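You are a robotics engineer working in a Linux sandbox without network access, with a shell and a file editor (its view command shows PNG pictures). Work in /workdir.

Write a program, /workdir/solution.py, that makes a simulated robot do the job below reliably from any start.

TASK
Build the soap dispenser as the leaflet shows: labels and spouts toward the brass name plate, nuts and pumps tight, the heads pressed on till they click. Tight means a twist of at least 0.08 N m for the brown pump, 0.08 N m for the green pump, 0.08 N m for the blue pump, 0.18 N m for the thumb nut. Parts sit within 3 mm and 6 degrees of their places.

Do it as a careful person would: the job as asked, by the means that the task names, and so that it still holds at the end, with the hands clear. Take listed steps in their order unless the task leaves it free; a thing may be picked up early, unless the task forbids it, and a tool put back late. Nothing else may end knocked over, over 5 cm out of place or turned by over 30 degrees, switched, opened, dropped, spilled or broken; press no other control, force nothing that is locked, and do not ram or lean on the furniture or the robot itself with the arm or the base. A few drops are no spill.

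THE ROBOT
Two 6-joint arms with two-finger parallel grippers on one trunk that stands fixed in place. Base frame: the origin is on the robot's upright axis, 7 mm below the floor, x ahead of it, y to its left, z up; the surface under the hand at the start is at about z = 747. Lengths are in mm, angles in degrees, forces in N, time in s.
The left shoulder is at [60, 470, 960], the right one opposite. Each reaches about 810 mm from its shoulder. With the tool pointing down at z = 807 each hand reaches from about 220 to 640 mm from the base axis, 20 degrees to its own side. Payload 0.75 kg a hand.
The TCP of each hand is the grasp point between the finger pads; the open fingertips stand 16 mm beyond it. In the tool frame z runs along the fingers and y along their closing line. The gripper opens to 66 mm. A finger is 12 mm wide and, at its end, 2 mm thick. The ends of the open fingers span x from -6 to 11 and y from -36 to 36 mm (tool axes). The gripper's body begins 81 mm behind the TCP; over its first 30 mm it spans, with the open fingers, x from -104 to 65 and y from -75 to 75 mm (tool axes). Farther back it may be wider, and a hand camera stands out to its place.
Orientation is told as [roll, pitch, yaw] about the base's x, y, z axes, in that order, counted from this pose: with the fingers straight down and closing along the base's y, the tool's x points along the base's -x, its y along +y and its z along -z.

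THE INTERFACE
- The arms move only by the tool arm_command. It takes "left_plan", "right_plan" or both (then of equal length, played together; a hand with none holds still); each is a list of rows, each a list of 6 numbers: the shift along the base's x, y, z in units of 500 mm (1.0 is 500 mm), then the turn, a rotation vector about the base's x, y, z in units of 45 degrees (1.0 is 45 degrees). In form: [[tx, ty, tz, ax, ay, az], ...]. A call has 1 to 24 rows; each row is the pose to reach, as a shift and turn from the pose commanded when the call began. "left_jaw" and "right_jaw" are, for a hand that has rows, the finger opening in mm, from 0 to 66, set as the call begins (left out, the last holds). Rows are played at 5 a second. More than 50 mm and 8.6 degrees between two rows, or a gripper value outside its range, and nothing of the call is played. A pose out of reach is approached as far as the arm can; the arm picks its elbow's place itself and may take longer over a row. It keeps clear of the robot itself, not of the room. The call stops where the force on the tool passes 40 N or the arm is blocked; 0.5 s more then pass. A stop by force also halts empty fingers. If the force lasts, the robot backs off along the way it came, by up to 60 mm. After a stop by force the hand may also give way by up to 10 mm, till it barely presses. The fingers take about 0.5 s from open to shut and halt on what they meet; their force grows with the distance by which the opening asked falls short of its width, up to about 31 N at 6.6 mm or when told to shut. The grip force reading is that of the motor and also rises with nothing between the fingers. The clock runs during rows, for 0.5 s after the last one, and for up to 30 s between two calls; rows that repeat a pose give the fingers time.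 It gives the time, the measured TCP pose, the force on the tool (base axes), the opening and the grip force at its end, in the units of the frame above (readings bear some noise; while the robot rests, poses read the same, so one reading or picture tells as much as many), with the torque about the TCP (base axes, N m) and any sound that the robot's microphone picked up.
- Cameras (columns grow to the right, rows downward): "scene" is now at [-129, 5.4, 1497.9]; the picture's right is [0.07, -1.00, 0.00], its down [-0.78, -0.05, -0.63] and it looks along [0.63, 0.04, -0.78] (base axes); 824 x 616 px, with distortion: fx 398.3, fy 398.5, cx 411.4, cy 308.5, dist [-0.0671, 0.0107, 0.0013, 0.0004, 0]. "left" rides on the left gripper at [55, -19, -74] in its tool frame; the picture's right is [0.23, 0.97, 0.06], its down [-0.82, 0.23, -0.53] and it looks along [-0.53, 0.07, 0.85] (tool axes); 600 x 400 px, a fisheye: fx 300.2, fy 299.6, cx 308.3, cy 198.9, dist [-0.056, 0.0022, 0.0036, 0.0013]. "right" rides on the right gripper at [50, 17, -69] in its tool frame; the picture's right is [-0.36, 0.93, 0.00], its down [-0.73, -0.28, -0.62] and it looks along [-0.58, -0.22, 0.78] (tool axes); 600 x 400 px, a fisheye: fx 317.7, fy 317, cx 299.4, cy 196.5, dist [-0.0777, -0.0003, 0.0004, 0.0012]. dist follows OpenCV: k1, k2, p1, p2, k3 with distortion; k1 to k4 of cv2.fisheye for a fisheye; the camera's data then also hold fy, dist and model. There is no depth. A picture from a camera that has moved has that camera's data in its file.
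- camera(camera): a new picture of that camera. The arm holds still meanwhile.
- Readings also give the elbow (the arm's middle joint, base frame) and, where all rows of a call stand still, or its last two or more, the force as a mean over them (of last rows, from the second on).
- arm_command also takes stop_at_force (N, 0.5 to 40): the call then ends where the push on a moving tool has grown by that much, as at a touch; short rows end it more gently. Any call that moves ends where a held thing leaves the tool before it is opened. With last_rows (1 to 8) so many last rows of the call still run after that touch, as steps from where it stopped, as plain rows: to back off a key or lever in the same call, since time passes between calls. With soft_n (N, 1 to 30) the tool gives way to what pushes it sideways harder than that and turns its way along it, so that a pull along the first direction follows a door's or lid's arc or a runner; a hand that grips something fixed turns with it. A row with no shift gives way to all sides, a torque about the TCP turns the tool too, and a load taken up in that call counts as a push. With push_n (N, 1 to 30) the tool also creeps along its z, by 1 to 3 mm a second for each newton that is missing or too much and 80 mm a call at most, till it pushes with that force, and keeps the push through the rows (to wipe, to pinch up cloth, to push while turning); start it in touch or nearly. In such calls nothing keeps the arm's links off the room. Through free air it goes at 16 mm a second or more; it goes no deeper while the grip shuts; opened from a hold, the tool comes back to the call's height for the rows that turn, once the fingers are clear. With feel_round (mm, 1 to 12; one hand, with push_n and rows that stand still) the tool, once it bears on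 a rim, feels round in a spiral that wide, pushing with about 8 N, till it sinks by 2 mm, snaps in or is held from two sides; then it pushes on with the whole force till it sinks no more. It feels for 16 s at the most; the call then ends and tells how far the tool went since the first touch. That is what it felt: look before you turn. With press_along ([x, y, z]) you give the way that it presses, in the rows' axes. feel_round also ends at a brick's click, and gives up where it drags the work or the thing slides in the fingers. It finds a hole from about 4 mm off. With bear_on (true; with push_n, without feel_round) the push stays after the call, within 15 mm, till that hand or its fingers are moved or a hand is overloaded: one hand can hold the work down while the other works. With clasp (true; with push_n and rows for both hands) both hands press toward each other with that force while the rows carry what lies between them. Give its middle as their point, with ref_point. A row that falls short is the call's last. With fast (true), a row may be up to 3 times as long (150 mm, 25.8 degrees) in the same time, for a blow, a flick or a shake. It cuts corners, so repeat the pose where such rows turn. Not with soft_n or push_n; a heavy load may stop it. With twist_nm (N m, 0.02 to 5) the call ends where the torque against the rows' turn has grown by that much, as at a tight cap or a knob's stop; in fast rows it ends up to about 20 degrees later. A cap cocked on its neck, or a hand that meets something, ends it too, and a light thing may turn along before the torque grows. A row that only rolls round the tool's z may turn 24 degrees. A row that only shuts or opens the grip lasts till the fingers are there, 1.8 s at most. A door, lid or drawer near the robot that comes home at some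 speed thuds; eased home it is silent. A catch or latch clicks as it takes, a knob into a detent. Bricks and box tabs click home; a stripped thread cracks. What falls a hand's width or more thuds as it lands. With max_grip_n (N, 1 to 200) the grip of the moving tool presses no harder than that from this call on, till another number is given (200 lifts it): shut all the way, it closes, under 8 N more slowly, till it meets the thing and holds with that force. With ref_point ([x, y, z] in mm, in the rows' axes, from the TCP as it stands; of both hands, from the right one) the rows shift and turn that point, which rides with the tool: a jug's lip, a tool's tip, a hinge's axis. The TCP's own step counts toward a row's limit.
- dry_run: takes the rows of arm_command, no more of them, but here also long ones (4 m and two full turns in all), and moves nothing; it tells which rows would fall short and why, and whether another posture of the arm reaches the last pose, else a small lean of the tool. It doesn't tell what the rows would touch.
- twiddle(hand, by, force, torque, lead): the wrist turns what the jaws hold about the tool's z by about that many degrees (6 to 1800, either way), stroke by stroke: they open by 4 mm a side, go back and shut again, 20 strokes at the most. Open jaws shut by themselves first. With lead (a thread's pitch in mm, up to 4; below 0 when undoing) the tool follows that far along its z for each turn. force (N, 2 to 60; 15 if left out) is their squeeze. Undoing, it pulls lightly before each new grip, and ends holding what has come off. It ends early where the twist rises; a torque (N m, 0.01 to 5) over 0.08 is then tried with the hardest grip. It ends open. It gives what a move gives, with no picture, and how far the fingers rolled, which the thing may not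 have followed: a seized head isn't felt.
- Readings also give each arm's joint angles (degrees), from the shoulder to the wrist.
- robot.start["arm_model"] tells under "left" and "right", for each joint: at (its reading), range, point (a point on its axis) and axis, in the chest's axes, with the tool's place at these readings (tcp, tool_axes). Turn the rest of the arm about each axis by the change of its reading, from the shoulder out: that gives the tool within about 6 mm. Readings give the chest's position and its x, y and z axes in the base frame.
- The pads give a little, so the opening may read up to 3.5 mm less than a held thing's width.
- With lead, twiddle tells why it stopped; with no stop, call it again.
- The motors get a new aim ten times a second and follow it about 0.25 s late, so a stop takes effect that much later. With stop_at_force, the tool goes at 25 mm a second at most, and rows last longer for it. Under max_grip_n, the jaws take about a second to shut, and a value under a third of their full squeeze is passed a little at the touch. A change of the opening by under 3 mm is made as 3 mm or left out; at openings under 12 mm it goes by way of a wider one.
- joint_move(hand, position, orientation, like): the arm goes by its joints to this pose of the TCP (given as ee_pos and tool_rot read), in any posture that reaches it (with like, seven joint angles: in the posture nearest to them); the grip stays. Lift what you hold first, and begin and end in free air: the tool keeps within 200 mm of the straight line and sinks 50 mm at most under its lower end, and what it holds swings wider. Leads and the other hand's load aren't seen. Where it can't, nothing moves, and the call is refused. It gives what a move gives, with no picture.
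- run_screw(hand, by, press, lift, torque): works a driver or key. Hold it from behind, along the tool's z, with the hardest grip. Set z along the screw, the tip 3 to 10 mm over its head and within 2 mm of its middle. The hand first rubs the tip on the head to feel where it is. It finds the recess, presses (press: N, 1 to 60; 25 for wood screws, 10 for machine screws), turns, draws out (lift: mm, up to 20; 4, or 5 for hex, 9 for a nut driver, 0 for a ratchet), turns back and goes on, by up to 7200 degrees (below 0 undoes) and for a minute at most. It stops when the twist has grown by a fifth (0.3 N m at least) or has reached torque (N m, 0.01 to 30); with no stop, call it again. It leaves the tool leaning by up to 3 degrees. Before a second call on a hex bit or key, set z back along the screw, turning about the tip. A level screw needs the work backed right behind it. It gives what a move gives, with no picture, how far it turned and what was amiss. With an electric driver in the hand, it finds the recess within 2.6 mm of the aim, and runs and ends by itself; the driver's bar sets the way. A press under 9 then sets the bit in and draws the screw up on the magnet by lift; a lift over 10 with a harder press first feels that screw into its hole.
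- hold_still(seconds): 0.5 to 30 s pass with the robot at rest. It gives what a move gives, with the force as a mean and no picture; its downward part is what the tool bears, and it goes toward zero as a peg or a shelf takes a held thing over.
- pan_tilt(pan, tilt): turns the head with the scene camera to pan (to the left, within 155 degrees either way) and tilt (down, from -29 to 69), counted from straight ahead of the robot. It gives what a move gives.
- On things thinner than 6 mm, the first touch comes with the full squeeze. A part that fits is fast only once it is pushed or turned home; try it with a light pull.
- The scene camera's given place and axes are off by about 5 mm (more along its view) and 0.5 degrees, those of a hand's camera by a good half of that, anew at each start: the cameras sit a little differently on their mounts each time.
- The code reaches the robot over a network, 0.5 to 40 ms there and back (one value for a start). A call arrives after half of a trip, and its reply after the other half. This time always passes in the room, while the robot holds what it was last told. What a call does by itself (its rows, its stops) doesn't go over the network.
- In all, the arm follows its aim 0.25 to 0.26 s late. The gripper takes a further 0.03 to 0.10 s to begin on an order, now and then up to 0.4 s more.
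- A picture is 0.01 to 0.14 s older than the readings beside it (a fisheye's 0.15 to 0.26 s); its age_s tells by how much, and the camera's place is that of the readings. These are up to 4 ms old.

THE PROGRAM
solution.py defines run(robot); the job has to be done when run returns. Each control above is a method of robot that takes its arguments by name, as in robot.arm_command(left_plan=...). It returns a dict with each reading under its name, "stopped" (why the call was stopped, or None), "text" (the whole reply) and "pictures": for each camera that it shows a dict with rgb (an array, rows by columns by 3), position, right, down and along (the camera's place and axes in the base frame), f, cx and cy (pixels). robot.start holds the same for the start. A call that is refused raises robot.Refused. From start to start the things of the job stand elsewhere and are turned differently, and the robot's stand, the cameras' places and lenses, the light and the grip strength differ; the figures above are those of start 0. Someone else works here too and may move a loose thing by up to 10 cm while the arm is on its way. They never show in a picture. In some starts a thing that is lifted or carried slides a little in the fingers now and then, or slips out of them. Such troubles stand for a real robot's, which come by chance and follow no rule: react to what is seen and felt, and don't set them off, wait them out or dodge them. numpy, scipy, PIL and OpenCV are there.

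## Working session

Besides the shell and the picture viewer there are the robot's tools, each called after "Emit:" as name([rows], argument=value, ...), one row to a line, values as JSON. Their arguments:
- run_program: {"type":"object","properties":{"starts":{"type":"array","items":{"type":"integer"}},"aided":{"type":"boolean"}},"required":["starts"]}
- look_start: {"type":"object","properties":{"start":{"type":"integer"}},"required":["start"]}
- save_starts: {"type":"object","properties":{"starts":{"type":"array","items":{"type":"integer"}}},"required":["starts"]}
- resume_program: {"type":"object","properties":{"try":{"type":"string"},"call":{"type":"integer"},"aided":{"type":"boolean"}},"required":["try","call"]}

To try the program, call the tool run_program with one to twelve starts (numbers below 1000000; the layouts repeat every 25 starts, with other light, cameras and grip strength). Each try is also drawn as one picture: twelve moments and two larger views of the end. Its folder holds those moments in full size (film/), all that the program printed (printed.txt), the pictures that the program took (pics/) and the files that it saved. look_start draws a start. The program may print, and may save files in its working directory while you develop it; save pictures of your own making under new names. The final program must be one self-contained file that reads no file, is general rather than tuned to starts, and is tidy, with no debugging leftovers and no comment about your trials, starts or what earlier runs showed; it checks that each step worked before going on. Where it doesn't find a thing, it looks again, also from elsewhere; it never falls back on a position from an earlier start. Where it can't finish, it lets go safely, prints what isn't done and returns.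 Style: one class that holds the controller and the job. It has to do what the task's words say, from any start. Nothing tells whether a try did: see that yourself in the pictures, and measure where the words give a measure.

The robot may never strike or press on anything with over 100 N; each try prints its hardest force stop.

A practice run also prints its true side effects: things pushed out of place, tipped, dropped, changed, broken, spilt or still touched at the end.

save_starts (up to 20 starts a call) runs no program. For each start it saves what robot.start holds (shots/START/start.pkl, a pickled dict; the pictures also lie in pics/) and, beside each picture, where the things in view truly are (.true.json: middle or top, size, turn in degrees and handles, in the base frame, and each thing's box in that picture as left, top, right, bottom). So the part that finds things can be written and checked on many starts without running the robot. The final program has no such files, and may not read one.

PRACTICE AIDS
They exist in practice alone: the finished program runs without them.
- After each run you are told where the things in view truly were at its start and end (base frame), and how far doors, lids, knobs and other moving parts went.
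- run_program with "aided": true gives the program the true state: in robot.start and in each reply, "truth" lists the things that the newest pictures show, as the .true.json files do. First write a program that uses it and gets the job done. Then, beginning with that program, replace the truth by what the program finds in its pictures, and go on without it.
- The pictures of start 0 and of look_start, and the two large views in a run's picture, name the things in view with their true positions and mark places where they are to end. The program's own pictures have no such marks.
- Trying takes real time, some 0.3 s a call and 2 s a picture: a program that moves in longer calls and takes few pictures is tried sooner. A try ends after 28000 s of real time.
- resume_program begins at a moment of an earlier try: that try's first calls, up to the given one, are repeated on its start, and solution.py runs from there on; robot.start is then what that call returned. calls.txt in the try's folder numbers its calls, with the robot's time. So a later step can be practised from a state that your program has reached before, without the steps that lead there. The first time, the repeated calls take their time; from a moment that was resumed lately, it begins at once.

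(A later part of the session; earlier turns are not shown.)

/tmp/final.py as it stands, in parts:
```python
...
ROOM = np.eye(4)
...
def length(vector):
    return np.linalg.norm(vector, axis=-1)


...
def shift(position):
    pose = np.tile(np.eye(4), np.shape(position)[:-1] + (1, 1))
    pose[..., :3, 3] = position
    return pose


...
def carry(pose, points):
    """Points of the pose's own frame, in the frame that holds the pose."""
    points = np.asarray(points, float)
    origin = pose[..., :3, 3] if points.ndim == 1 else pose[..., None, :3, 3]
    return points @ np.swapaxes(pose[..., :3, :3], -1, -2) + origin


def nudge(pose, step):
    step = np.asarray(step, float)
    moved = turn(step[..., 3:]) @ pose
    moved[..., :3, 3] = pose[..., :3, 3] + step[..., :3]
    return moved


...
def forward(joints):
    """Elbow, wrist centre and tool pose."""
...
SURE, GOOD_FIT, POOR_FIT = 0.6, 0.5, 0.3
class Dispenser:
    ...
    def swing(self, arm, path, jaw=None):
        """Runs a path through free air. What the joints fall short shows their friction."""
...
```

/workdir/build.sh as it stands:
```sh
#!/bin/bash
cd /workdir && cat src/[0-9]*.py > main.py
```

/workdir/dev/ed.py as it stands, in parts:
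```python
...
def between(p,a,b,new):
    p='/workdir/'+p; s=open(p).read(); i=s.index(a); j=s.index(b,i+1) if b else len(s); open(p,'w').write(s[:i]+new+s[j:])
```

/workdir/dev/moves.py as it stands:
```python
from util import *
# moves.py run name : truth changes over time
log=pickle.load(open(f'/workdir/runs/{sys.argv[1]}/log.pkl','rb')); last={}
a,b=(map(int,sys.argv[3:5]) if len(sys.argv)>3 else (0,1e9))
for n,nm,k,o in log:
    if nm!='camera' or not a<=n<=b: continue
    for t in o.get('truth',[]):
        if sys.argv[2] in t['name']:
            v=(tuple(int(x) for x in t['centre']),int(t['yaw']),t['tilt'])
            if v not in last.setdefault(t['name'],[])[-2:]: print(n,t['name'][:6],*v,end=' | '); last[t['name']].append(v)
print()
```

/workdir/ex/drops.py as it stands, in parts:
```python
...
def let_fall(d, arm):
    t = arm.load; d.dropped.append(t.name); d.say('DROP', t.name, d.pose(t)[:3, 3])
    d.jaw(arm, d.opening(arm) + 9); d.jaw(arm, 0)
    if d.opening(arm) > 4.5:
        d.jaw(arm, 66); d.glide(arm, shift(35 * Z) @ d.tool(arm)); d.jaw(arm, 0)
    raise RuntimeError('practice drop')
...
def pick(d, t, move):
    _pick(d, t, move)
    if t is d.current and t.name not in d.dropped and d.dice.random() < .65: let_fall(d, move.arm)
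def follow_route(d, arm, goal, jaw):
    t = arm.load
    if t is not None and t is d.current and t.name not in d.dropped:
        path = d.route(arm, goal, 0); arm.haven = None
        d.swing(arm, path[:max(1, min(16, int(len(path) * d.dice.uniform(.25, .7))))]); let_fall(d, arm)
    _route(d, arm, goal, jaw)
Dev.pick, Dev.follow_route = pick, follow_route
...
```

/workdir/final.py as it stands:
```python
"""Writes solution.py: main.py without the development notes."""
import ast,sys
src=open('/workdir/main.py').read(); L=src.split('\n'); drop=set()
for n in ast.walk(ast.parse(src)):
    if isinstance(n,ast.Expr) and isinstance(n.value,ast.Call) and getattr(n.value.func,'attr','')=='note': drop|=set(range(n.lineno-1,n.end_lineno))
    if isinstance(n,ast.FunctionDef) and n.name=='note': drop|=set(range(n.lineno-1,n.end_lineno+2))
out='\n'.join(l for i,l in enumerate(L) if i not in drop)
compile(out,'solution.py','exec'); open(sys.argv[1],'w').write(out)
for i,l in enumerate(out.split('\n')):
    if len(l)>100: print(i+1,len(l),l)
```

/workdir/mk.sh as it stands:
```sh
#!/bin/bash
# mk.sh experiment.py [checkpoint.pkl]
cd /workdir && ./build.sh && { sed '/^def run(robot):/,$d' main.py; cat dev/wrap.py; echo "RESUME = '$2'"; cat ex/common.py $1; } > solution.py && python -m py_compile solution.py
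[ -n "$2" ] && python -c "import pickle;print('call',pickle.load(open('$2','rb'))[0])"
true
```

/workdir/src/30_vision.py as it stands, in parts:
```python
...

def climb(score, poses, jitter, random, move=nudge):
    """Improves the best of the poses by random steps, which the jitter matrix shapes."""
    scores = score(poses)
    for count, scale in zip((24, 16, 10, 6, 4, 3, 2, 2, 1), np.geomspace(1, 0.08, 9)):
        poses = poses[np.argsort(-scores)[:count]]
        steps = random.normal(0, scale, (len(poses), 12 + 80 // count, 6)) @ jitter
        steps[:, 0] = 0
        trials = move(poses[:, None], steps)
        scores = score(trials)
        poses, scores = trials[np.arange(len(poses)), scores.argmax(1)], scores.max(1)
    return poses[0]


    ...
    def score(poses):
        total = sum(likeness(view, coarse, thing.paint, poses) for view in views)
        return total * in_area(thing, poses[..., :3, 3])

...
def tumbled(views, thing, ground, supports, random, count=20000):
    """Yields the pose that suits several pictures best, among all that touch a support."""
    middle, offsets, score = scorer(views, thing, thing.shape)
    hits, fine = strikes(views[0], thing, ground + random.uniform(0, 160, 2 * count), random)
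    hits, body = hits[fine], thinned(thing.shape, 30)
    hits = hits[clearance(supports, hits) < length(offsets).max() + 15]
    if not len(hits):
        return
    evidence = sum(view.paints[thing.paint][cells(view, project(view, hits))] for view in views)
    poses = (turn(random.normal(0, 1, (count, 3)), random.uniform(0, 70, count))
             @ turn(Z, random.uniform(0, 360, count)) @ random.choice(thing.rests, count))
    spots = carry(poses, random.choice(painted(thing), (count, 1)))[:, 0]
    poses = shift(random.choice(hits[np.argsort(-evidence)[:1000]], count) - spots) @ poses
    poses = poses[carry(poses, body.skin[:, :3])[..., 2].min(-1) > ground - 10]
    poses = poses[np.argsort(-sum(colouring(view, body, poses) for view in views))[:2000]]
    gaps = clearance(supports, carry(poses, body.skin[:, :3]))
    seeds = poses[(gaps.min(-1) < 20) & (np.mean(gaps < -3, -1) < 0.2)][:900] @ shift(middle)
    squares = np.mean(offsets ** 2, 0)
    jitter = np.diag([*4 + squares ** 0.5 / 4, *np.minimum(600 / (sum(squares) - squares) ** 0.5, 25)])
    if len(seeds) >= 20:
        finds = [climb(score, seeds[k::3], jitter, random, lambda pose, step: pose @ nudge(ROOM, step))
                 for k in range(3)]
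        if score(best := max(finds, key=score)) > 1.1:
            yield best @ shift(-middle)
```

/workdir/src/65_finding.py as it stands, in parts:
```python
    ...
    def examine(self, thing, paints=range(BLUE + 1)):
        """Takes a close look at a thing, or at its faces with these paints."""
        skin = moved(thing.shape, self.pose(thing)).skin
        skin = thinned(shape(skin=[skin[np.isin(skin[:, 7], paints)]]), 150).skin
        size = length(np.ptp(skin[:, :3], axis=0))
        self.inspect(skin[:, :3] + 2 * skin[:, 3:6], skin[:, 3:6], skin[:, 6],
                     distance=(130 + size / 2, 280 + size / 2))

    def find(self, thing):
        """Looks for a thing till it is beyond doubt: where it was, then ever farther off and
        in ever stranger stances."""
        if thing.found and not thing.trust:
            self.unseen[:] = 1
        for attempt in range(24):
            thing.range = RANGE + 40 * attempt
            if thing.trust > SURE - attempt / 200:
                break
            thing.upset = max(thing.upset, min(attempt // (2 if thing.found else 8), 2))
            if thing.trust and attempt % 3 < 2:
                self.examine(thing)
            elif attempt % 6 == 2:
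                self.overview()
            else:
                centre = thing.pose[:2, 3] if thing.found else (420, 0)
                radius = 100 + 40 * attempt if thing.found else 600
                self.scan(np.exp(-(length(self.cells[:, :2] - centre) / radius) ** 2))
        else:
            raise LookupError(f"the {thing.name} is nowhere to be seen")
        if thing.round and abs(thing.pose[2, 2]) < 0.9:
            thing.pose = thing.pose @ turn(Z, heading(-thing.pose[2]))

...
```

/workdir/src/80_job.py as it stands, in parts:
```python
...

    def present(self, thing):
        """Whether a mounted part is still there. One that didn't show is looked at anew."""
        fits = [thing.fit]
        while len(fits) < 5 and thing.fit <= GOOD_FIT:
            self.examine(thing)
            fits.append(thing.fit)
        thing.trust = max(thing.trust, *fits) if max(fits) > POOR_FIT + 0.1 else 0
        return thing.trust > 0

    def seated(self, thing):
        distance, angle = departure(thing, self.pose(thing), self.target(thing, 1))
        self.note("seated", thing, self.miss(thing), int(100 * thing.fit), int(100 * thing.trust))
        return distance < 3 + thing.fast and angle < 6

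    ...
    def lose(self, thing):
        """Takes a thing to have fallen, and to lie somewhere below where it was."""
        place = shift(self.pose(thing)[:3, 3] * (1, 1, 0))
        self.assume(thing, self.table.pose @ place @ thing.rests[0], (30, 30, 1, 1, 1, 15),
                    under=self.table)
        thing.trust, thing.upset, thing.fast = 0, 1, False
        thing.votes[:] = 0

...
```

```bash
cd /workdir && ./e <<'E'
p='src/80_job.py'
between(p,'    def present(','    def seated(','''    def present(self, thing):
        """Whether a mounted part is still there. The more looks fail, the better one must fit."""
        fits, needed = [thing.fit], GOOD_FIT - 0.1 * thing.fast
        while not (there := np.maximum(fits, needed - 0.05).mean() > needed) and len(fits) < 7:
            self.examine(thing)
            fits.append(thing.fit)
        thing.trust = max(thing.trust, *fits) * there
        return there

''')
p='src/65_finding.py'
sub(p,'''            thing.upset = max(''','''            if thing.mounted and attempt > 3:
                self.lose(thing)
            thing.upset = max(''')
E
./build.sh; python final.py /tmp/f.py; ls runs | sed 's/_start.*//' | uniq -c | tail -25 | tr '\n' ' '
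```

```text
777 103     seeds, size = shift(hits[fine] - spots[fine]) @ poses[fine] @ shift(middle), length(offsets).mean()
805 103     jitter = np.diag([*4 + squares ** 0.5 / 4, *np.minimum(600 / (sum(squares) - squares) ** 0.5, 25)])
807 103         finds = [climb(score, seeds[k::3], jitter, random, lambda pose, step: pose @ nudge(ROOM, step))
      6 025      12 026       1 027       1 028       1 029       1 030      10 031       1 032       1 033       6 034      12 035      12 036       1 037       1 038      12 039      12 043      12 044      10 045       2 046      12 047       1 048      12 049       1 050       1 051       1 052 
```

```bash
cd /workdir && ./e <<'E'
p='src/30_vision.py'
sub(p,'''    seeds, size = shift(hits[fine] - spots[fine]) @ poses[fine] @ shift(middle), length(offsets).mean()
''','''    seeds = shift(hits[fine] - spots[fine]) @ poses[fine] @ shift(middle)
    size = length(offsets).mean()
''')
between(p,'''    squares = np.mean(offsets ** 2, 0)''','''        if score(best''','''    sizes = np.mean(offsets ** 2, 0) ** 0.5
    jitter = np.diag([*4 + sizes / 4, *np.minimum(600 / (sizes @ sizes - sizes ** 2) ** 0.5, 25)])
    if len(seeds) >= 20:
        finds = [climb(score, seeds[k::3], jitter, random, own_axes=True) for k in range(3)]
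''')
sub(p,'def climb(score, poses, jitter, random, move=nudge):','def climb(score, poses, jitter, random, own_axes=False):')
sub(p,'trials = move(poses[:, None], steps)','trials = poses[:, None] @ nudge(ROOM, steps) if own_axes else nudge(poses[:, None], steps)')
p='ex/drops.py'
sub(p,'d.dice.random() < .65','d.dice.random() < .0')
sub(p,'''        d.swing(arm, path[:max(1, min(16, int(len(path) * d.dice.uniform(.25, .7))))]); let_fall(d, arm)
''','''        places = carry(arm.root.pose, forward(path + arm.bias)[2][:, :3, 3])
        path = path[:1 + np.argmax(length(places - places[-1]) < d.dice.uniform(5, 130))]
        for piece in np.array_split(path, len(path) // 17 + 1): d.swing(arm, piece)
        let_fall(d, arm)
''')
sub(p,"if t is not None and t is d.current and t.name not in d.dropped:","if t is not None and t is d.current and d.dropped.count(t.name) < 1 + (t is d.bar) and sys._getframe(2).f_code.co_name == 'fetch':")
E
./mk.sh ex/drops.py; python final.py /tmp/f.py
```

```text
(no output)
```

Emit:
run_program(starts=[152,153,154,155,156,157,158,159], aided=true)

```text
start 152: the program ran to its end; ended at 4781 s after 2259 calls; force stops 0; side effects: ds nut0 on the floor; ds plate was dropped, not set down; ds nut0 was dropped, not set down; picture: runs/053_start152/film.png
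truly, at the start (base frame, mm): dispenser base middle [396.0, 54.0, 802.0], turned 172.0 degrees; brown bottle middle [643.0, 50.0, 802.0], turned -112.0 degrees; green bottle middle [574.0, 253.0, 802.0], turned -53.0 degrees; blue bottle middle [630.0, 445.0, 802.0], turned 14.0 degrees; lock bar middle [276.0, 311.0, 758.0], turned -104.0 degrees; brown pump middle [620.0, -64.0, 757.0], turned -165.0 degrees; brown pump head middle [361.0, -94.0, 751.0], turned -59.0 degrees; green pump middle [369.0, -188.0, 757.0], turned -122.0 degrees; green pump head middle [449.0, -111.0, 751.0], turned -173.0 degrees; blue pump middle [701.0, -313.0, 757.0], turned 113.0 degrees; blue pump head middle [514.0, -198.0, 751.0], turned 94.0 degrees; thumb nut middle [425.0, -367.0, 749.0], turned 139.0 degrees; thumb nut middle [504.0, -310.0, 749.0], turned -92.0 degrees; bar rest middle [275.0, 308.0, 748.0], turned -83.0 degrees; pump stand middle [638.0, -287.0, 796.0], turned -86.0 degrees
truly, at the end (base frame, mm): dispenser base middle [386.0, 88.0, 802.0], turned -166.0 degrees; brown bottle middle [445.0, 103.0, 814.0], turned -166.0 degrees; green bottle middle [385.0, 88.0, 814.0], turned -166.0 degrees; blue bottle middle [326.0, 73.0, 814.0], turned -168.0 degrees; lock bar middle [385.0, 88.0, 851.0], turned -166.0 degrees; brown pump middle [445.0, 103.0, 830.0], turned -169.0 degrees; brown pump head middle [443.0, 115.0, 897.0], turned -167.0 degrees; green pump middle [385.0, 88.0, 830.0], turned 109.0 degrees; green pump head middle [382.0, 100.0, 897.0], turned -164.0 degrees; blue pump middle [326.0, 73.0, 830.0], turned -159.0 degrees; blue pump head middle [323.0, 85.0, 897.0], turned -166.0 degrees; thumb nut middle [273.0, 60.0, 862.0], turned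 -26.0 degrees; bar rest middle [275.0, 308.0, 748.0], turned -83.0 degrees

start 153: the program ran to its end; ended at 3839 s after 2121 calls; force stops 0; side effects: ds nut0 was dropped, not set down; ds nut1 was dropped, not set down; ds plate was dropped, not set down; picture: runs/053_start153/film.png
truly, at the start (base frame, mm): dispenser base middle [519.0, 157.0, 792.0], turned -46.0 degrees; brown bottle middle [613.0, 536.0, 792.0], turned -20.0 degrees; green bottle middle [311.0, 187.0, 792.0], turned -31.0 degrees; blue bottle middle [364.0, 337.0, 792.0], turned -178.0 degrees; lock bar middle [281.0, 422.0, 748.0], turned 86.0 degrees; brown pump middle [415.0, -75.0, 747.0], turned -147.0 degrees; brown pump head middle [358.0, -180.0, 741.0], turned 175.0 degrees; green pump middle [351.0, 39.0, 747.0], turned -152.0 degrees; green pump head middle [289.0, -70.0, 741.0], turned 157.0 degrees; blue pump middle [602.0, -246.0, 747.0], turned 154.0 degrees; blue pump head middle [320.0, -287.0, 741.0], turned 40.0 degrees; thumb nut middle [518.0, -378.0, 739.0], turned -156.0 degrees; thumb nut middle [300.0, 102.0, 739.0], turned -160.0 degrees; pump stand middle [538.0, -112.0, 786.0], turned -117.0 degrees
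truly, at the end (base frame, mm): dispenser base middle [459.0, 241.0, 792.0], turned -80.0 degrees; brown bottle middle [450.0, 301.0, 804.0], turned -80.0 degrees; green bottle middle [459.0, 241.0, 804.0], turned -80.0 degrees; blue bottle middle [470.0, 179.0, 804.0], turned -82.0 degrees; lock bar middle [459.0, 241.0, 842.0], turned 100.0 degrees; brown pump middle [450.0, 301.0, 821.0], turned -175.0 degrees; brown pump head middle [438.0, 299.0, 887.0], turned -81.0 degrees; green pump middle [459.0, 241.0, 821.0], turned -5.0 degrees; green pump head middle [447.0, 239.0, 887.0], turned -79.0 degrees; blue pump middle [470.0, 179.0, 821.0], turned 169.0 degrees; blue pump head middle [458.0, 177.0, 887.0], turned -80.0 degrees; thumb nut middle [439.0, 355.0, 853.0], turned -103.0 degrees; thumb nut middle [479.0, 126.0, 853.0], turned -143.0 degrees; bar rest middle [256.0, 371.0, 738.0], turned -115.0 degrees

start 154: the program ran to its end; ended at 4266 s after 2238 calls; force stops 0; side effects: none; picture: runs/053_start154/film.png
truly, at the start (base frame, mm): dispenser base middle [355.0, 68.0, 809.0], turned 6.0 degrees; brown bottle middle [395.0, 345.0, 809.0], turned 18.0 degrees; green bottle middle [338.0, 438.0, 809.0], turned -62.0 degrees; blue bottle middle [497.0, 348.0, 809.0], turned 143.0 degrees; lock bar middle [317.0, 257.0, 765.0], turned 113.0 degrees; brown pump middle [601.0, -203.0, 764.0], turned -94.0 degrees; brown pump head middle [372.0, -318.0, 758.0], turned 83.0 degrees; green pump middle [350.0, -43.0, 764.0], turned 161.0 degrees; green pump head middle [480.0, -380.0, 758.0], turned -99.0 degrees; blue pump middle [466.0, -285.0, 764.0], turned -7.0 degrees; blue pump head middle [552.0, -55.0, 758.0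], turned -166.0 degrees; thumb nut middle [346.0, -174.0, 756.0], turned 49.0 degrees; thumb nut middle [228.0, 199.0, 756.0], turned 70.0 degrees; pump stand middle [550.0, -161.0, 803.0], turned -32.0 degrees; bar rest middle [321.0, 256.0, 755.0], turned -83.0 degrees
truly, at the end (base frame, mm): dispenser base middle [336.0, 59.0, 809.0], turned 14.0 degrees; brown bottle middle [276.0, 44.0, 821.0], turned 12.0 degrees; green bottle middle [318.0, -89.0, 809.0], turned -39.0 degrees; blue bottle middle [396.0, 73.0, 821.0], turned 14.0 degrees; lock bar middle [335.0, 59.0, 858.0], turned -166.0 degrees; brown pump middle [276.0, 44.0, 837.0], turned 13.0 degrees; brown pump head middle [279.0, 33.0, 904.0], turned 14.0 degrees; green pump middle [354.0, -375.0, 763.0], turned 11.0 degrees; green pump head middle [480.0, -380.0, 758.0], turned -99.0 degrees; blue pump middle [396.0, 73.0, 837.0], turned -79.0 degrees; blue pump head middle [372.0, -182.0, 758.0], turned 128.0 degrees; thumb nut middle [223.0, 32.0, 869.0], turned -100.0 degrees; thumb nut middle [449.0, 87.0, 869.0], turned 112.0 degrees; bar rest middle [319.0, 275.0, 755.0], turned -79.0 degrees

start 155: the program ran to its end; ended at 6159 s after 2089 calls; force stops 0; side effects: ds pump green on the floor; picture: runs/053_start155/film.png
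truly, at the start (base frame, mm): dispenser base middle [439.0, 4.0, 792.0], turned -100.0 degrees; brown bottle middle [477.0, 389.0, 792.0], turned -15.0 degrees; green bottle middle [529.0, 202.0, 792.0], turned -147.0 degrees; blue bottle middle [680.0, 416.0, 792.0], turned -132.0 degrees; lock bar middle [341.0, 364.0, 748.0], turned 96.0 degrees; brown pump middle [422.0, -394.0, 747.0], turned 180.0 degrees; brown pump head middle [243.0, -340.0, 741.0], turned -173.0 degrees; green pump middle [566.0, -340.0, 747.0], turned 75.0 degrees; green pump head middle [535.0, 10.0, 741.0], turned -142.0 degrees; blue pump middle [525.0, -379.0, 747.0], turned -32.0 degrees; blue pump head middle [289.0, -126.0, 741.0], turned 42.0 degrees; thumb nut middle [285.0, 60.0, 739.0], turned 15.0 degrees; thumb nut middle [600.0, 81.0, 739.0], turned -177.0 degrees; pump stand middle [444.0, -298.0, 786.0], turned -70.0 degrees; bar rest middle [341.0, 359.0, 738.0], turned -84.0 degrees
truly, at the end (base frame, mm): dispenser base middle [374.0, 33.0, 792.0], turned -104.0 degrees; brown bottle middle [390.0, 93.0, 804.0], turned -106.0 degrees; green bottle middle [375.0, 32.0, 804.0], turned -104.0 degrees; blue bottle middle [359.0, -27.0, 804.0], turned -104.0 degrees; brown pump middle [390.0, 93.0, 821.0], turned 118.0 degrees; brown pump head middle [243.0, -340.0, 741.0], turned -173.0 degrees; green pump head middle [529.0, 8.0, 741.0], turned -141.0 degrees; blue pump middle [344.0, -390.0, 747.0], turned -6.0 degrees; blue pump head middle [289.0, -126.0, 741.0], turned 42.0 degrees; thumb nut middle [489.0, 493.0, 739.0], turned 79.0 degrees; thumb nut middle [537.0, 239.0, 739.0], turned 131.0 degrees; bar rest middle [341.0, 359.0, 738.0], turned -84.0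 degrees; pump stand middle [449.0, -299.0, 786.0], turned -70.0 degrees; leaflet middle [772.0, -44.0, 864.0], turned -96.0 degrees

start 156: the program ran to its end; ended at 6086 s after 2174 calls; force stops 1, the hardest at 40 N; side effects: ds head green is still touched; ds nut0 is still touched; picture: runs/053_start156/film.png
truly, at the start (base frame, mm): dispenser base middle [461.0, 60.0, 801.0], turned -96.0 degrees; brown bottle middle [456.0, 309.0, 801.0], turned 151.0 degrees; green bottle middle [269.0, 164.0, 801.0], turned 140.0 degrees; blue bottle middle [307.0, 82.0, 801.0], turned 139.0 degrees; lock bar middle [328.0, 327.0, 757.0], turned -81.0 degrees; brown pump middle [518.0, -288.0, 756.0], turned -145.0 degrees; brown pump head middle [309.0, -74.0, 750.0], turned -147.0 degrees; green pump middle [257.0, -247.0, 756.0], turned 118.0 degrees; green pump head middle [439.0, -117.0, 750.0], turned -166.0 degrees; blue pump middle [661.0, -320.0, 756.0], turned -136.0 degrees; blue pump head middle [377.0, -298.0, 750.0], turned 12.0 degrees; thumb nut middle [280.0, 12.0, 748.0], turned 90.0 degrees; thumb nut middle [347.0, -161.0, 748.0], turned -51.0 degrees; pump stand middle [561.0, -273.0, 795.0], turned -66.0 degrees; bar rest middle [323.0, 324.0, 747.0], turned -91.0 degrees; leaflet middle [713.0, 189.0, 873.0], turned -87.0 degrees
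truly, at the end (base frame, mm): dispenser base middle [418.0, 117.0, 801.0], turned -121.0 degrees; brown bottle middle [449.0, 170.0, 813.0], turned -122.0 degrees; green bottle middle [418.0, 118.0, 813.0], turned -122.0 degrees; blue bottle middle [386.0, 64.0, 813.0], turned -123.0 degrees; lock bar middle [418.0, 117.0, 851.0], turned -121.0 degrees; brown pump middle [449.0, 170.0, 830.0], turned 155.0 degrees; brown pump head middle [439.0, 176.0, 896.0], turned -120.0 degrees; green pump middle [418.0, 118.0, 830.0], turned -81.0 degrees; blue pump middle [386.0, 64.0, 830.0], turned -170.0 degrees; blue pump head middle [493.0, 400.0, 750.0], turned 153.0 degrees; thumb nut middle [358.0, 18.0, 862.0], turned -97.0 degrees; bar rest middle [321.0, 324.0, 747.0], turned -92.0 degrees; leaflet middle [713.0, 189.0, 873.0], turned -87.0 degrees

start 157: the program ran to its end; ended at 2715 s after 1592 calls; force stops 0; side effects: none; picture: runs/053_start157/film.png
truly, at the start (base frame, mm): dispenser base middle [543.0, -98.0, 791.0], turned 120.0 degrees; brown bottle middle [291.0, -90.0, 791.0], turned -151.0 degrees; green bottle middle [584.0, 334.0, 791.0], turned -74.0 degrees; blue bottle middle [486.0, 326.0, 791.0], turned 19.0 degrees; lock bar middle [302.0, 187.0, 747.0], turned 101.0 degrees; brown pump middle [273.0, -302.0, 746.0], turned 83.0 degrees; brown pump head middle [436.0, -288.0, 740.0], turned -137.0 degrees; green pump middle [501.0, -266.0, 746.0], turned 43.0 degrees; green pump head middle [390.0, -566.0, 740.0], turned -55.0 degrees; blue pump middle [315.0, -257.0, 746.0], turned -113.0 degrees; blue pump head middle [329.0, -532.0, 740.0], turned 90.0 degrees; thumb nut middle [370.0, -81.0, 738.0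], turned 75.0 degrees; thumb nut middle [371.0, -242.0, 738.0], turned 6.0 degrees; bar rest middle [303.0, 182.0, 737.0], turned -77.0 degrees; pump stand middle [541.0, -446.0, 785.0], turned -39.0 degrees
truly, at the end (base frame, mm): dispenser base middle [443.0, -126.0, 791.0], turned 131.0 degrees; brown bottle middle [483.0, -173.0, 803.0], turned 130.0 degrees; green bottle middle [443.0, -126.0, 803.0], turned 130.0 degrees; blue bottle middle [402.0, -80.0, 803.0], turned 130.0 degrees; lock bar middle [442.0, -125.0, 841.0], turned 131.0 degrees; brown pump middle [483.0, -173.0, 820.0], turned -51.0 degrees; brown pump head middle [492.0, -165.0, 886.0], turned 131.0 degrees; green pump middle [443.0, -126.0, 820.0], turned -158.0 degrees; green pump head middle [451.0, -119.0, 887.0], turned 131.0 degrees; blue pump middle [402.0, -80.0, 820.0], turned -129.0 degrees; blue pump head middle [411.0, -72.0, 886.0], turned 131.0 degrees; thumb nut middle [519.0, -214.0, 852.0], turned -52.0 degrees; thumb nut middle [366.0, -39.0, 852.0], turned -94.0 degrees; pump stand middle [541.0, -446.0, 785.0], turned -39.0 degrees; coffee spoon middle [257.0, 782.0, 747.0], turned -86.0 degrees; green tea carton middle [370.0, 815.0, 764.0], turned -82.0 degrees

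start 158: the program ran to its end; ended at 5169 s after 2351 calls; force stops 0; side effects: none; picture: runs/053_start158/film.png
truly, at the start (base frame, mm): dispenser base middle [486.0, -59.0, 810.0], turned 64.0 degrees; brown bottle middle [493.0, 192.0, 811.0], turned -149.0 degrees; green bottle middle [553.0, 467.0, 811.0], turned -26.0 degrees; blue bottle middle [453.0, 457.0, 811.0], turned -110.0 degrees; lock bar middle [295.0, 250.0, 767.0], turned -104.0 degrees; brown pump middle [428.0, -510.0, 766.0], turned 134.0 degrees; brown pump head middle [344.0, -127.0, 760.0], turned 28.0 degrees; green pump middle [499.0, -500.0, 766.0], turned -14.0 degrees; green pump head middle [367.0, -303.0, 760.0], turned -107.0 degrees; blue pump middle [620.0, -462.0, 766.0], turned 69.0 degrees; blue pump head middle [276.0, -23.0, 760.0], turned 125.0 degrees; thumb nut middle [313.0, -389.0, 758.0], turned -168.0 degrees; thumb nut middle [333.0, -208.0, 758.0], turned -26.0 degrees; bar rest middle [299.0, 251.0, 757.0], turned -117.0 degrees; pump stand middle [520.0, -355.0, 805.0], turned -68.0 degrees
truly, at the end (base frame, mm): dispenser base middle [403.0, 104.0, 810.0], turned 55.0 degrees; brown bottle middle [367.0, 53.0, 823.0], turned 54.0 degrees; green bottle middle [403.0, 104.0, 823.0], turned 53.0 degrees; blue bottle middle [438.0, 154.0, 823.0], turned 54.0 degrees; lock bar middle [403.0, 103.0, 860.0], turned -125.0 degrees; brown pump middle [367.0, 53.0, 839.0], turned -159.0 degrees; brown pump head middle [377.0, 47.0, 906.0], turned 57.0 degrees; green pump middle [403.0, 104.0, 839.0], turned -94.0 degrees; green pump head middle [145.0, 157.0, 56.0], turned 74.0 degrees; blue pump middle [438.0, 154.0, 839.0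], turned -35.0 degrees; blue pump head middle [447.0, 148.0, 906.0], turned 56.0 degrees; thumb nut middle [336.0, 8.0, 871.0], turned 15.0 degrees; thumb nut middle [469.0, 199.0, 871.0], turned -149.0 degrees; pump stand middle [520.0, -355.0, 805.0], turned -68.0 degrees; bar rest middle [299.0, 252.0, 757.0], turned -117.0 degrees

start 159: the program ran to its end; ended at 4608 s after 2363 calls; force stops 0; side effects: ds head blue on the floor; ds nut1 was dropped, not set down; ds nut0 was dropped, not set down; ds plate was dropped, not set down; picture: runs/053_start159/film.png
truly, at the start (base frame, mm): dispenser base middle [459.0, 173.0, 806.0], turned 160.0 degrees; brown bottle middle [529.0, 461.0, 806.0], turned 79.0 degrees; green bottle middle [372.0, 319.0, 806.0], turned 58.0 degrees; blue bottle middle [469.0, 302.0, 806.0], turned 97.0 degrees; lock bar middle [277.0, 366.0, 762.0], turned 80.0 degrees; brown pump middle [344.0, 90.0, 761.0], turned -59.0 degrees; brown pump head middle [263.0, -306.0, 755.0], turned -68.0 degrees; green pump middle [447.0, -380.0, 761.0], turned -81.0 degrees; green pump head middle [309.0, -15.0, 755.0], turned 52.0 degrees; blue pump middle [549.0, 22.0, 761.0], turned -146.0 degrees; blue pump head middle [297.0, -98.0, 755.0], turned -127.0 degrees; thumb nut middle [404.0, -69.0, 753.0], turned 137.0 degrees; thumb nut middle [230.0, 161.0, 753.0], turned 24.0 degrees; bar rest middle [281.0, 368.0, 752.0], turned -104.0 degrees; pump stand middle [544.0, -248.0, 800.0], turned -34.0 degrees; leaflet middle [763.0, 161.0, 878.0], turned -96.0 degrees
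truly, at the end (base frame, mm): dispenser base middle [424.0, 202.0, 806.0], turned -168.0 degrees; brown bottle middle [485.0, 216.0, 818.0], turned -170.0 degrees; green bottle middle [424.0, 202.0, 818.0], turned -169.0 degrees; blue bottle middle [364.0, 190.0, 818.0], turned -168.0 degrees; lock bar middle [424.0, 203.0, 855.0], turned -168.0 degrees; brown pump middle [485.0, 216.0, 834.0], turned -53.0 degrees; brown pump head middle [482.0, 227.0, 901.0], turned -167.0 degrees; green pump middle [424.0, 202.0, 834.0], turned -103.0 degrees; green pump head middle [421.0, 214.0, 901.0], turned -168.0 degrees; blue pump middle [364.0, 190.0, 834.0], turned -151.0 degrees; thumb nut middle [537.0, 227.0, 866.0], turned 39.0 degrees; thumb nut middle [311.0, 177.0, 866.0], turned 18.0 degrees; bar rest middle [272.0, 431.0, 752.0], turned -103.0 degrees
```

```bash
cd /workdir && ./ds 053 && for s in 152 153 154 155 156 157 158 159; do echo "== $s"; grep "^Trouble" runs/053_start$s/dev.txt | sort | uniq -c | sort -rn | grep -v practice | cut -c1-110 | head -8; done
```

```text
053_start152: brbottle:149(2) grbottle:49(0) *blbottle:138(1) *lobar:255(2) *finut:640(5) *senut:FAIL1840(9) *brpump:326(1) *grpump:287(1) *blpump:254(1) *brhead:139(1) *grhead:154(1) *blhead:236(1) 
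053_start153: brbottle:45(0) *grbottle:460(3) *blbottle:214(1) *lobar:125(3) *finut:842(4) *senut:328(1) *brpump:238(1) *grpump:170(1) *blpump:219(1) *brhead:345(2) *grhead:201(1) *blhead:481(2) 
053_start154: *brbottle:241(1) *grbottle:FAIL547(9) *blbottle:201(2) *lobar:62(4) *finut:333(2) *senut:373(4) *brpump:248(1) *blpump:117(1) *brhead:430(2) *blhead:FAIL1353(9) 
053_start155: brbottle:58(0) *grbottle:307(1) blbottle:75(0) *lobar:FAIL3876(9) *brpump:122(1) CRASH CRASH *d.p);:FAILp.name,(6) 
053_start156: *brbottle:85(1) grbottle:42(0) blbottle:41(0) *lobar:106(2) *finut:308(1) *senut:FAIL2064(9) *brpump:294(1) *grpump:146(1) *blpump:925(2) *brhead:399(4) CRASH CRASH *d.p);:FAILp.name,(4) 
053_start157: *brbottle:151(1) *grbottle:196(1) *blbottle:156(2) *lobar:257(3) *finut:326(1) *senut:371(1) *brpump:103(1) *grpump:204(1) *blpump:100(1) *brhead:322(2) *grhead:155(1) *blhead:94(1) 
053_start158: brbottle:50(0) *grbottle:96(1) blbottle:43(0) *lobar:106(2) *finut:497(2) *senut:448(2) *brpump:116(1) *grpump:211(2) *blpump:761(3) *brhead:296(1) *grhead:FAIL1945(9) *blhead:332(1) 
053_start159: *brbottle:58(1) *grbottle:219(1) *blbottle:168(1) *lobar:166(4) *finut:221(1) *senut:205(1) *brpump:105(1) *grpump:214(1) *blpump:224(1) *brhead:933(5) *grhead:317(1) *blhead:FAIL1507(9) 
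== 152
      7 Trouble: the second nut is nowhere to be seen
      2 Trouble: the right hand has come down on something
      1 Trouble: the second nut has slid in the fingers
      1 Trouble: the right arm was stopped: stopped in row 5 (right hand): the held thing left the tool; the c
      1 Trouble: the left arm was stopped: stopped in row 5 (left hand): the held thing left the tool; the com
      1 Trouble: the brown bottle has slid in the fingers
      1 Trouble: no grip brings the first nut to its place
== 153
      3 Trouble: no grip brings the first nut to its place
      2 Trouble: the green bottle isn't where it was
      1 Trouble: the lock bar isn't where it was
      1 Trouble: the blue head is nowhere to be seen
      1 Trouble: no grip brings the brown head to its place
== 154
      8 Trouble: no grip brings the blue head to its place
      5 Trouble: the green bottle can't be moved
      4 Trouble: the left hand has come down on something
      3 Trouble: no grip brings the green bottle to its place
      2 Trouble: the second nut can't be moved
      1 Trouble: the first nut isn't where it was
      1 Trouble: the brown pump isn't where it was
      1 Trouble: the brown head isn't where it was
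== 155
      7 Trouble: the lock bar can't be moved
      5 Trouble: the green pump is nowhere to be seen
      1 Trouble: the lock bar is nowhere to be seen
== 156
      8 Trouble: the second nut is nowhere to be seen
      3 Trouble: the green head is nowhere to be seen
      1 Trouble: the brown head isn't where it was
      1 Trouble: the brown head has slid in the fingers
      1 Trouble: the blue pump isn't where it was
      1 Trouble: something has come in the way to the brown head
      1 Trouble: no grip brings the blue pump to its place
== 157
      1 Trouble: the grip missed the lock bar
      1 Trouble: the blue bottle isn't where it was
      1 Trouble: no grip brings the brown head to its place
== 158
      8 Trouble: the green head is nowhere to be seen
      2 Trouble: the blue pump is nowhere to be seen
      1 Trouble: the second nut isn't where it was
      1 Trouble: the right hand has come down on something
      1 Trouble: no grip brings the first nut to its place
== 159
      7 Trouble: the blue head is nowhere to be seen
      4 Trouble: no grip brings the brown head to its place
      2 Trouble: the left hand has come down on something
      1 Trouble: the left arm was stopped: stopped in row 14 (left hand): the held thing left the tool; the co
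```

```bash
cd /workdir && awk '/BEGIN green bottle/,/RESULT green bottle/' runs/053_start154/dev.txt | grep -v "^\[[0-9]*\] \(left\|right\|scene\) \|checkpoint" | cut -c1-140 | head -70; python dev/moves.py 053_start154 'green bottle' | head -30
```

```text
[305] BEGIN green bottle t 528.8
[305] move green bottle left 0.9 [341.13  54.75 757.4 ] 46 9.4 [ 0.  0. 70.]
[308]   jump lock bar [112.79  -2.57   1.09  -3.4    3.91   0.58  -0.34]
[308] odd lock bar 66
[311]   jump lock bar [86.26 -0.08  1.7  -1.68  4.34  0.76 -1.64]
[311] odd lock bar 81
[314] gripped green bottle 46.9 [ 0.26  0.11 -0.65 -0.24  0.03  0.22]
[318]   jump lock bar [78.07  2.58 -6.25 -3.56  3.04  1.21 -1.85]
[318] odd lock bar 69
[319] DROP green bottle [370.82  85.99 908.09]
[320] heard: thud
Trouble: practice drop
[321] TROUBLE let_fall < follow_route < travel < fetch < mount < install
[324]   jump lock bar [95.78  2.6  -3.61 -1.13  1.11  2.48 -1.79]
[324] odd lock bar 24
[324]   seek green bottle [371.  -4. 768.] [69 97 65  0 90  0]
[324]   seek green bottle [466. -43. 768.] [46 99 44  0 90  0]
[324]   seek green bottle [371.  -4. 768.] [69 97 66  0 90  0]
[324]   seek green bottle [381.  -7. 768.] [63 95 60  0 90  0]
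[324]   seek green pump [343. -91. 761.] [81 15 45  5 90  0]
[324] move green bottle right 15.7 [406.88   2.31 769.12] 52 9.0 [ 0.  0. 70.]
[333]   seek green pump [336. -94. 761.] [59 36 51  6 90  0]
[338] gripped green bottle 50.1 [-0.53  0.55 -1.44 -0.17 -0.01 -0.21]
[343]   jump lock bar [33.32  2.29 -0.23 -0.83  1.21  1.45  1.33]
[343] odd lock bar 26
[343]   seek green pump [336. -91. 761.] [63 51 63  6 90  0]
[343] move green bottle left 16.8 [444.68   2.53 769.76] 52 9.0 [ 0.  0. 70.]
[348]   seek green bottle [411.   7. 768.] [64 95 61  0 90  0]
[348]   seek green bottle [491. -36. 768.] [53 96 51  1 90  0]
[352]   seek green bottle [411.   8. 768.] [73 95 70  0 90  0]
[352]   seek green bottle [492. -36. 768.] [49 96 47  1 90  0]
[359] gripped green bottle 50.1 [ 2.76 -0.29  6.19 -0.35  0.39  0.31]
[364]   seek green bottle [446.  -3. 768.] [73 95 70  0 90  0]
[364]   seek green bottle [528. -45. 768.] [52 99 49  0 90  0]
[364]   seek green bottle [528. -44. 768.] [51 98 48  0 90  0]
[364] move green bottle right 15.6 [480.41  -7.18 769.79] 52 27.0 [ 0.  0. 70.]
[369]   seek green bottle [446.  -3. 768.] [72 76 69  0 90  0]
[369]   seek green bottle [450.  -5. 768.] [73 75 69  0 90  0]
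[369]   seek green bottle [446.  -4. 768.] [73 76 69  0 90  0]
[374] gripped green bottle 49.3 [ 0.47  0.6   0.84  0.03  0.11 -0.16]
[379]   seek green bottle [506. -16. 768.] [45 88 43  0 90  0]
[379]   seek green bottle [565. -36. 768.] [68 62 64  0 90  0]
[379] move green bottle left 14.6 [512.12  -1.8  769.7 ] 52 27.0 [ 0.  0. 70.]
[384]   seek green bottle [478.  -7. 768.] [73 92 69  0 90  0]
[384]   seek green bottle [548. -31. 768.] [43 80 40  0 90  0]
[394] gripped green bottle 50.3 [-1.34  1.26 -2.69 -0.29 -0.15  0.06]
[399]   seek green bottle [511.  -6. 768.] [69 91 66  0 90  0]
[399] move green bottle left 15.7 [476.48  -0.97 769.64] 52 27.0 [ 0.  0. 70.]
[401]   seek green bottle [512.  -6. 768.] [72 92 68  0 90  0]
[401]   seek green bottle [597. -39. 768.] [63 82 60  0 90  0]
[401]   seek green bottle [597. -39. 768.] [64 82 60  0 90  0]
[409] gripped green bottle 49.3 [-0.22 -0.23 -0.05  0.11  0.03 -0.03]
[414]   seek green bottle [480.  -1. 768.] [73 92 70  0 90  0]
[414]   seek green bottle [566. -35. 768.] [62 83 59  0 90  0]
[414]   seek green bottle [481.  -1. 768.] [73 91 70  0 90  0]
[414]   seek green bottle [480.  -2. 768.] [73 91 70  0 90  0]
Trouble: no grip brings the green bottle to its place
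[414] TROUBLE fetch < mount < install
[417]   seek green bottle [480.  -1. 768.] [73 92 69  0 90  0]
[417]   seek green bottle [567. -35. 768.] [61 84 58  0 90  0]
[417]   seek green bottle [567. -35. 768.] [61 84 58  0 90  0]
[417] move green bottle left 15.7 [514.57  -5.89 769.52] 52 27.0 [ 0.  0. 70.]
[419]   seek green bottle [481.  -2. 768.] [74 91 70  0 90  0]
[419]   seek green bottle [566. -35. 768.] [63 83 60  0 90  0]
[419]   seek green bottle [490.  -1. 768.] [43 93 41  0 90  0]
[419]   seek green bottle [511. -12. 768.] [53 94 51  0 90  0]
[427] gripped green bottle 49.3 [ 0.19  0.01  0.47 -0.03 -0.11  0.18]
[432]   seek green bottle [513.  -8. 768.] [69 91 66  0 90  0]
[432]   seek green bottle [598. -42. 768.] [58 84 55  0 90  0]
[432] move green bottle left 14.4 [477.72  -2.99 769.5 ] 52 27.0 [ 0.  0. 70.]
4 green  (338, 438, 809) -62 0 | 318 green  (338, 438, 880) -63 0 | 324 green  (426, -30, 772) -22 90 | 343 green  (461, -26, 772) -28 90 | 364 green  (498, -35, 772) -26 90 | 379 green  (532, -31, 772) -19 90 | 399 green  (565, -32, 772) -20 90 | 414 green  (534, -28, 772) -21 90 | 432 green  (566, -35, 772) -22 90 | 448 green  (536, -33, 772) -22 90 | 463 green  (569, -31, 772) -22 90 | 482 green  (539, -31, 772) -21 90 | 495 green  (461, -41, 772) -21 90 | 513 green  (541, -32, 772) -21 90 | 527 green  (462, -42, 772) -21 90 | 544 green  (542, -32, 772) -21 90 | 556 green  (464, -45, 772) -21 90 | 572 green  (430, -39, 772) -29 90 | 587 green  (410, -65, 772) -29 90 | 1394 green  (349, -111, 772) -26 90 | 1407 green  (348, -112, 772) -25 90 | 1847 green  (349, -111, 843) -70 90 | 1850 green  (315, -95, 879) -39 1 | 1857 green  (318, -89, 809) -39 0 | 
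```

```bash
cd /workdir && cat dev/t60.py; cd dev; export OMP_NUM_THREADS=1; python t60.py 053_start154/trouble414.pkl 'green bottle' 2>&1 | tail -20; cd ..; awk '/BEGIN brown bottle/,/RESULT brown bottle/' runs/053_start154/dev.txt | grep "lock bar\|DROP\|move" | head -12 | cut -c1-120; python dev/moves.py 053_start154 'lock bar' | cut -c1-400
```

```text
from dry import *
d,truth=load(sys.argv[1]); d.__class__=Dry; d.out=[]; d.looks=d.rows=d.moves=0
d.mishaps=3; t=[x for x in d.things if x.name==sys.argv[2]][0]
print(d.table.pose[:3,3], d.pose(t)[:3,3])
for a in d.arms:
  for nm,G in (('grips',t.grips),('pinch',pinches(t))):
    tools=d.pose(t)@np.array([g.pose for g in G])
    j=d.solve(a,tools); h=headroom(j); tilt=slant(-tools[:,:3,2])
    wr=tools[:,:3,3]-tools[:,:3,2]*HAND
    span=length(wr-a.root.pose[:3,3])
    room=np.array([d.room(a,j[i:i+1],hand_balls(G[i].jaw),np.r_[d.obstacles(t),d.solids(t)])[0] for i in range(len(G))])
    o=np.argsort(span)[:8]
    print(a.name,nm,a.root.pose[:3,3], (h>0).sum(), ((h>0)&(tilt<76)).sum(), ((h>0)&(tilt<76)&(room>0)).sum())
    for i in o: print('  span',round(span[i]),'tilt',round(tilt[i]),'head',round(h[i],1),'room',round(room[i],1),j[i].round())
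  span 471 tilt 72 head -5.4 room -27.6 [ -50.   65.   79.  160.   37. -170.]
  span 471 tilt 81 head -12.9 room -80.7 [ -46.   70.   79. -178.   50.   -4.]
right grips [  58.97 -465.04  960.29] 15 0 0
  span 485 tilt 90 head -13.2 room -56.8 [  42.   77.   74. -178.   62.   91.]
  span 485 tilt 90 head -15.7 room -57.1 [ 41.  77.  74. 181.  62. -88.]
  span 487 tilt 90 head 0.9 room -56.8 [  45.   77.   73. -164.   62.  -96.]
  span 487 tilt 90 head -16.0 room -56.9 [ 41.  77.  73. 181.  62.  91.]
  span 488 tilt 90 head -14.9 room -57.2 [ 40.  77.  73. 180.  62. -88.]
  span 488 tilt 91 head -1.7 room -57.1 [ 38.  77.  73. 167.  63.  98.]
  span 489 tilt 90 head 1.9 room -56.5 [  46.   77.   73. -163.   62.   84.]
  span 490 tilt 91 head -0.7 room -57.4 [ 37.  77.  72. 166.  62. -81.]
right pinch [  58.97 -465.04  960.29] 554 478 17
  span 451 tilt 72 head -8.1 room -58.2 [ 44.  64.  84. 173.  42.   5.]
  span 451 tilt 72 head -10.0 room -21.2 [  44.   63.   84.  173.   41. -175.]
  span 451 tilt 72 head -0.5 room -58.2 [  48.   64.   84. -166.   42.   -7.]
  span 452 tilt 72 head -8.1 room -62.2 [ 44.  65.  84. 173.  42.   5.]
  span 452 tilt 72 head -7.7 room -14.4 [  48.   63.   84. -165.   41.  173.]
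  span 452 tilt 72 head -10.1 room -21.2 [  44.   64.   84.  173.   41. -175.]
  span 452 tilt 81 head -11.3 room -25.0 [  44.   68.   84.  174.   54. -176.]
  span 453 tilt 72 head -0.6 room -62.2 [  48.   65.   84. -166.   42.   -7.]
[164] move brown bottle left 0.8 [278.15  40.18 757.21] 46 0.2 [ 0.  0. 70.]
[178] DROP brown bottle [340.33 128.56 891.48]
[183] move brown bottle left 13.8 [402.76 131.2  768.14] 28 0.0 [ 0. -0. 60.]
[198] move brown bottle left 13.1 [431.07 146.54 763.34] 28 0.0 [ 0.  0. 60.]
[209] move blue bottle left 1.7 [470.   300.   745.63] 21 0.1 [ 0.  0. 70.]
[231] move brown bottle left 5.8 [575.   435.   745.66] 21 34.5 [ 0.  0. 70.]
[243]   jump lock bar [1966.11   17.53    6.27   -0.12    0.28   -1.41   13.71]
[247]   jump lock bar [184.28   5.76   5.55  -2.46   1.94   1.23   4.77]
[256]   jump lock bar [32.8  -0.32 -0.12 -1.05  2.39  0.39  2.08]
[262]   jump lock bar [162.58   0.64  -6.91  -1.11   1.57   2.09  -4.6 ]
[262] odd lock bar 25
[266] move brown bottle left 0.8 [280.95  40.61 757.75] 46 9.3 [ 0.  0. 70.]
4 lock b (317, 257, 765) 113 0 | 198 lock b (335, 264, 760) 128 4 | 209 lock b (341, 267, 760) 134 4 | 622 lock b (341, 268, 760) 134 4 | 752 lock b (339, 268, 831) 133 4 | 758 lock b (338, 50, 858) -166 0 | 846 lock b (337, 51, 858) -167 0 | 882 lock b (337, 51, 858) -168 0 | 910 lock b (337, 52, 858) -168 0 | 929 lock b (336, 52, 858) -168 0 | 1021 lock b (335, 54, 858) -169 0 | 1023 lock b (335
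```

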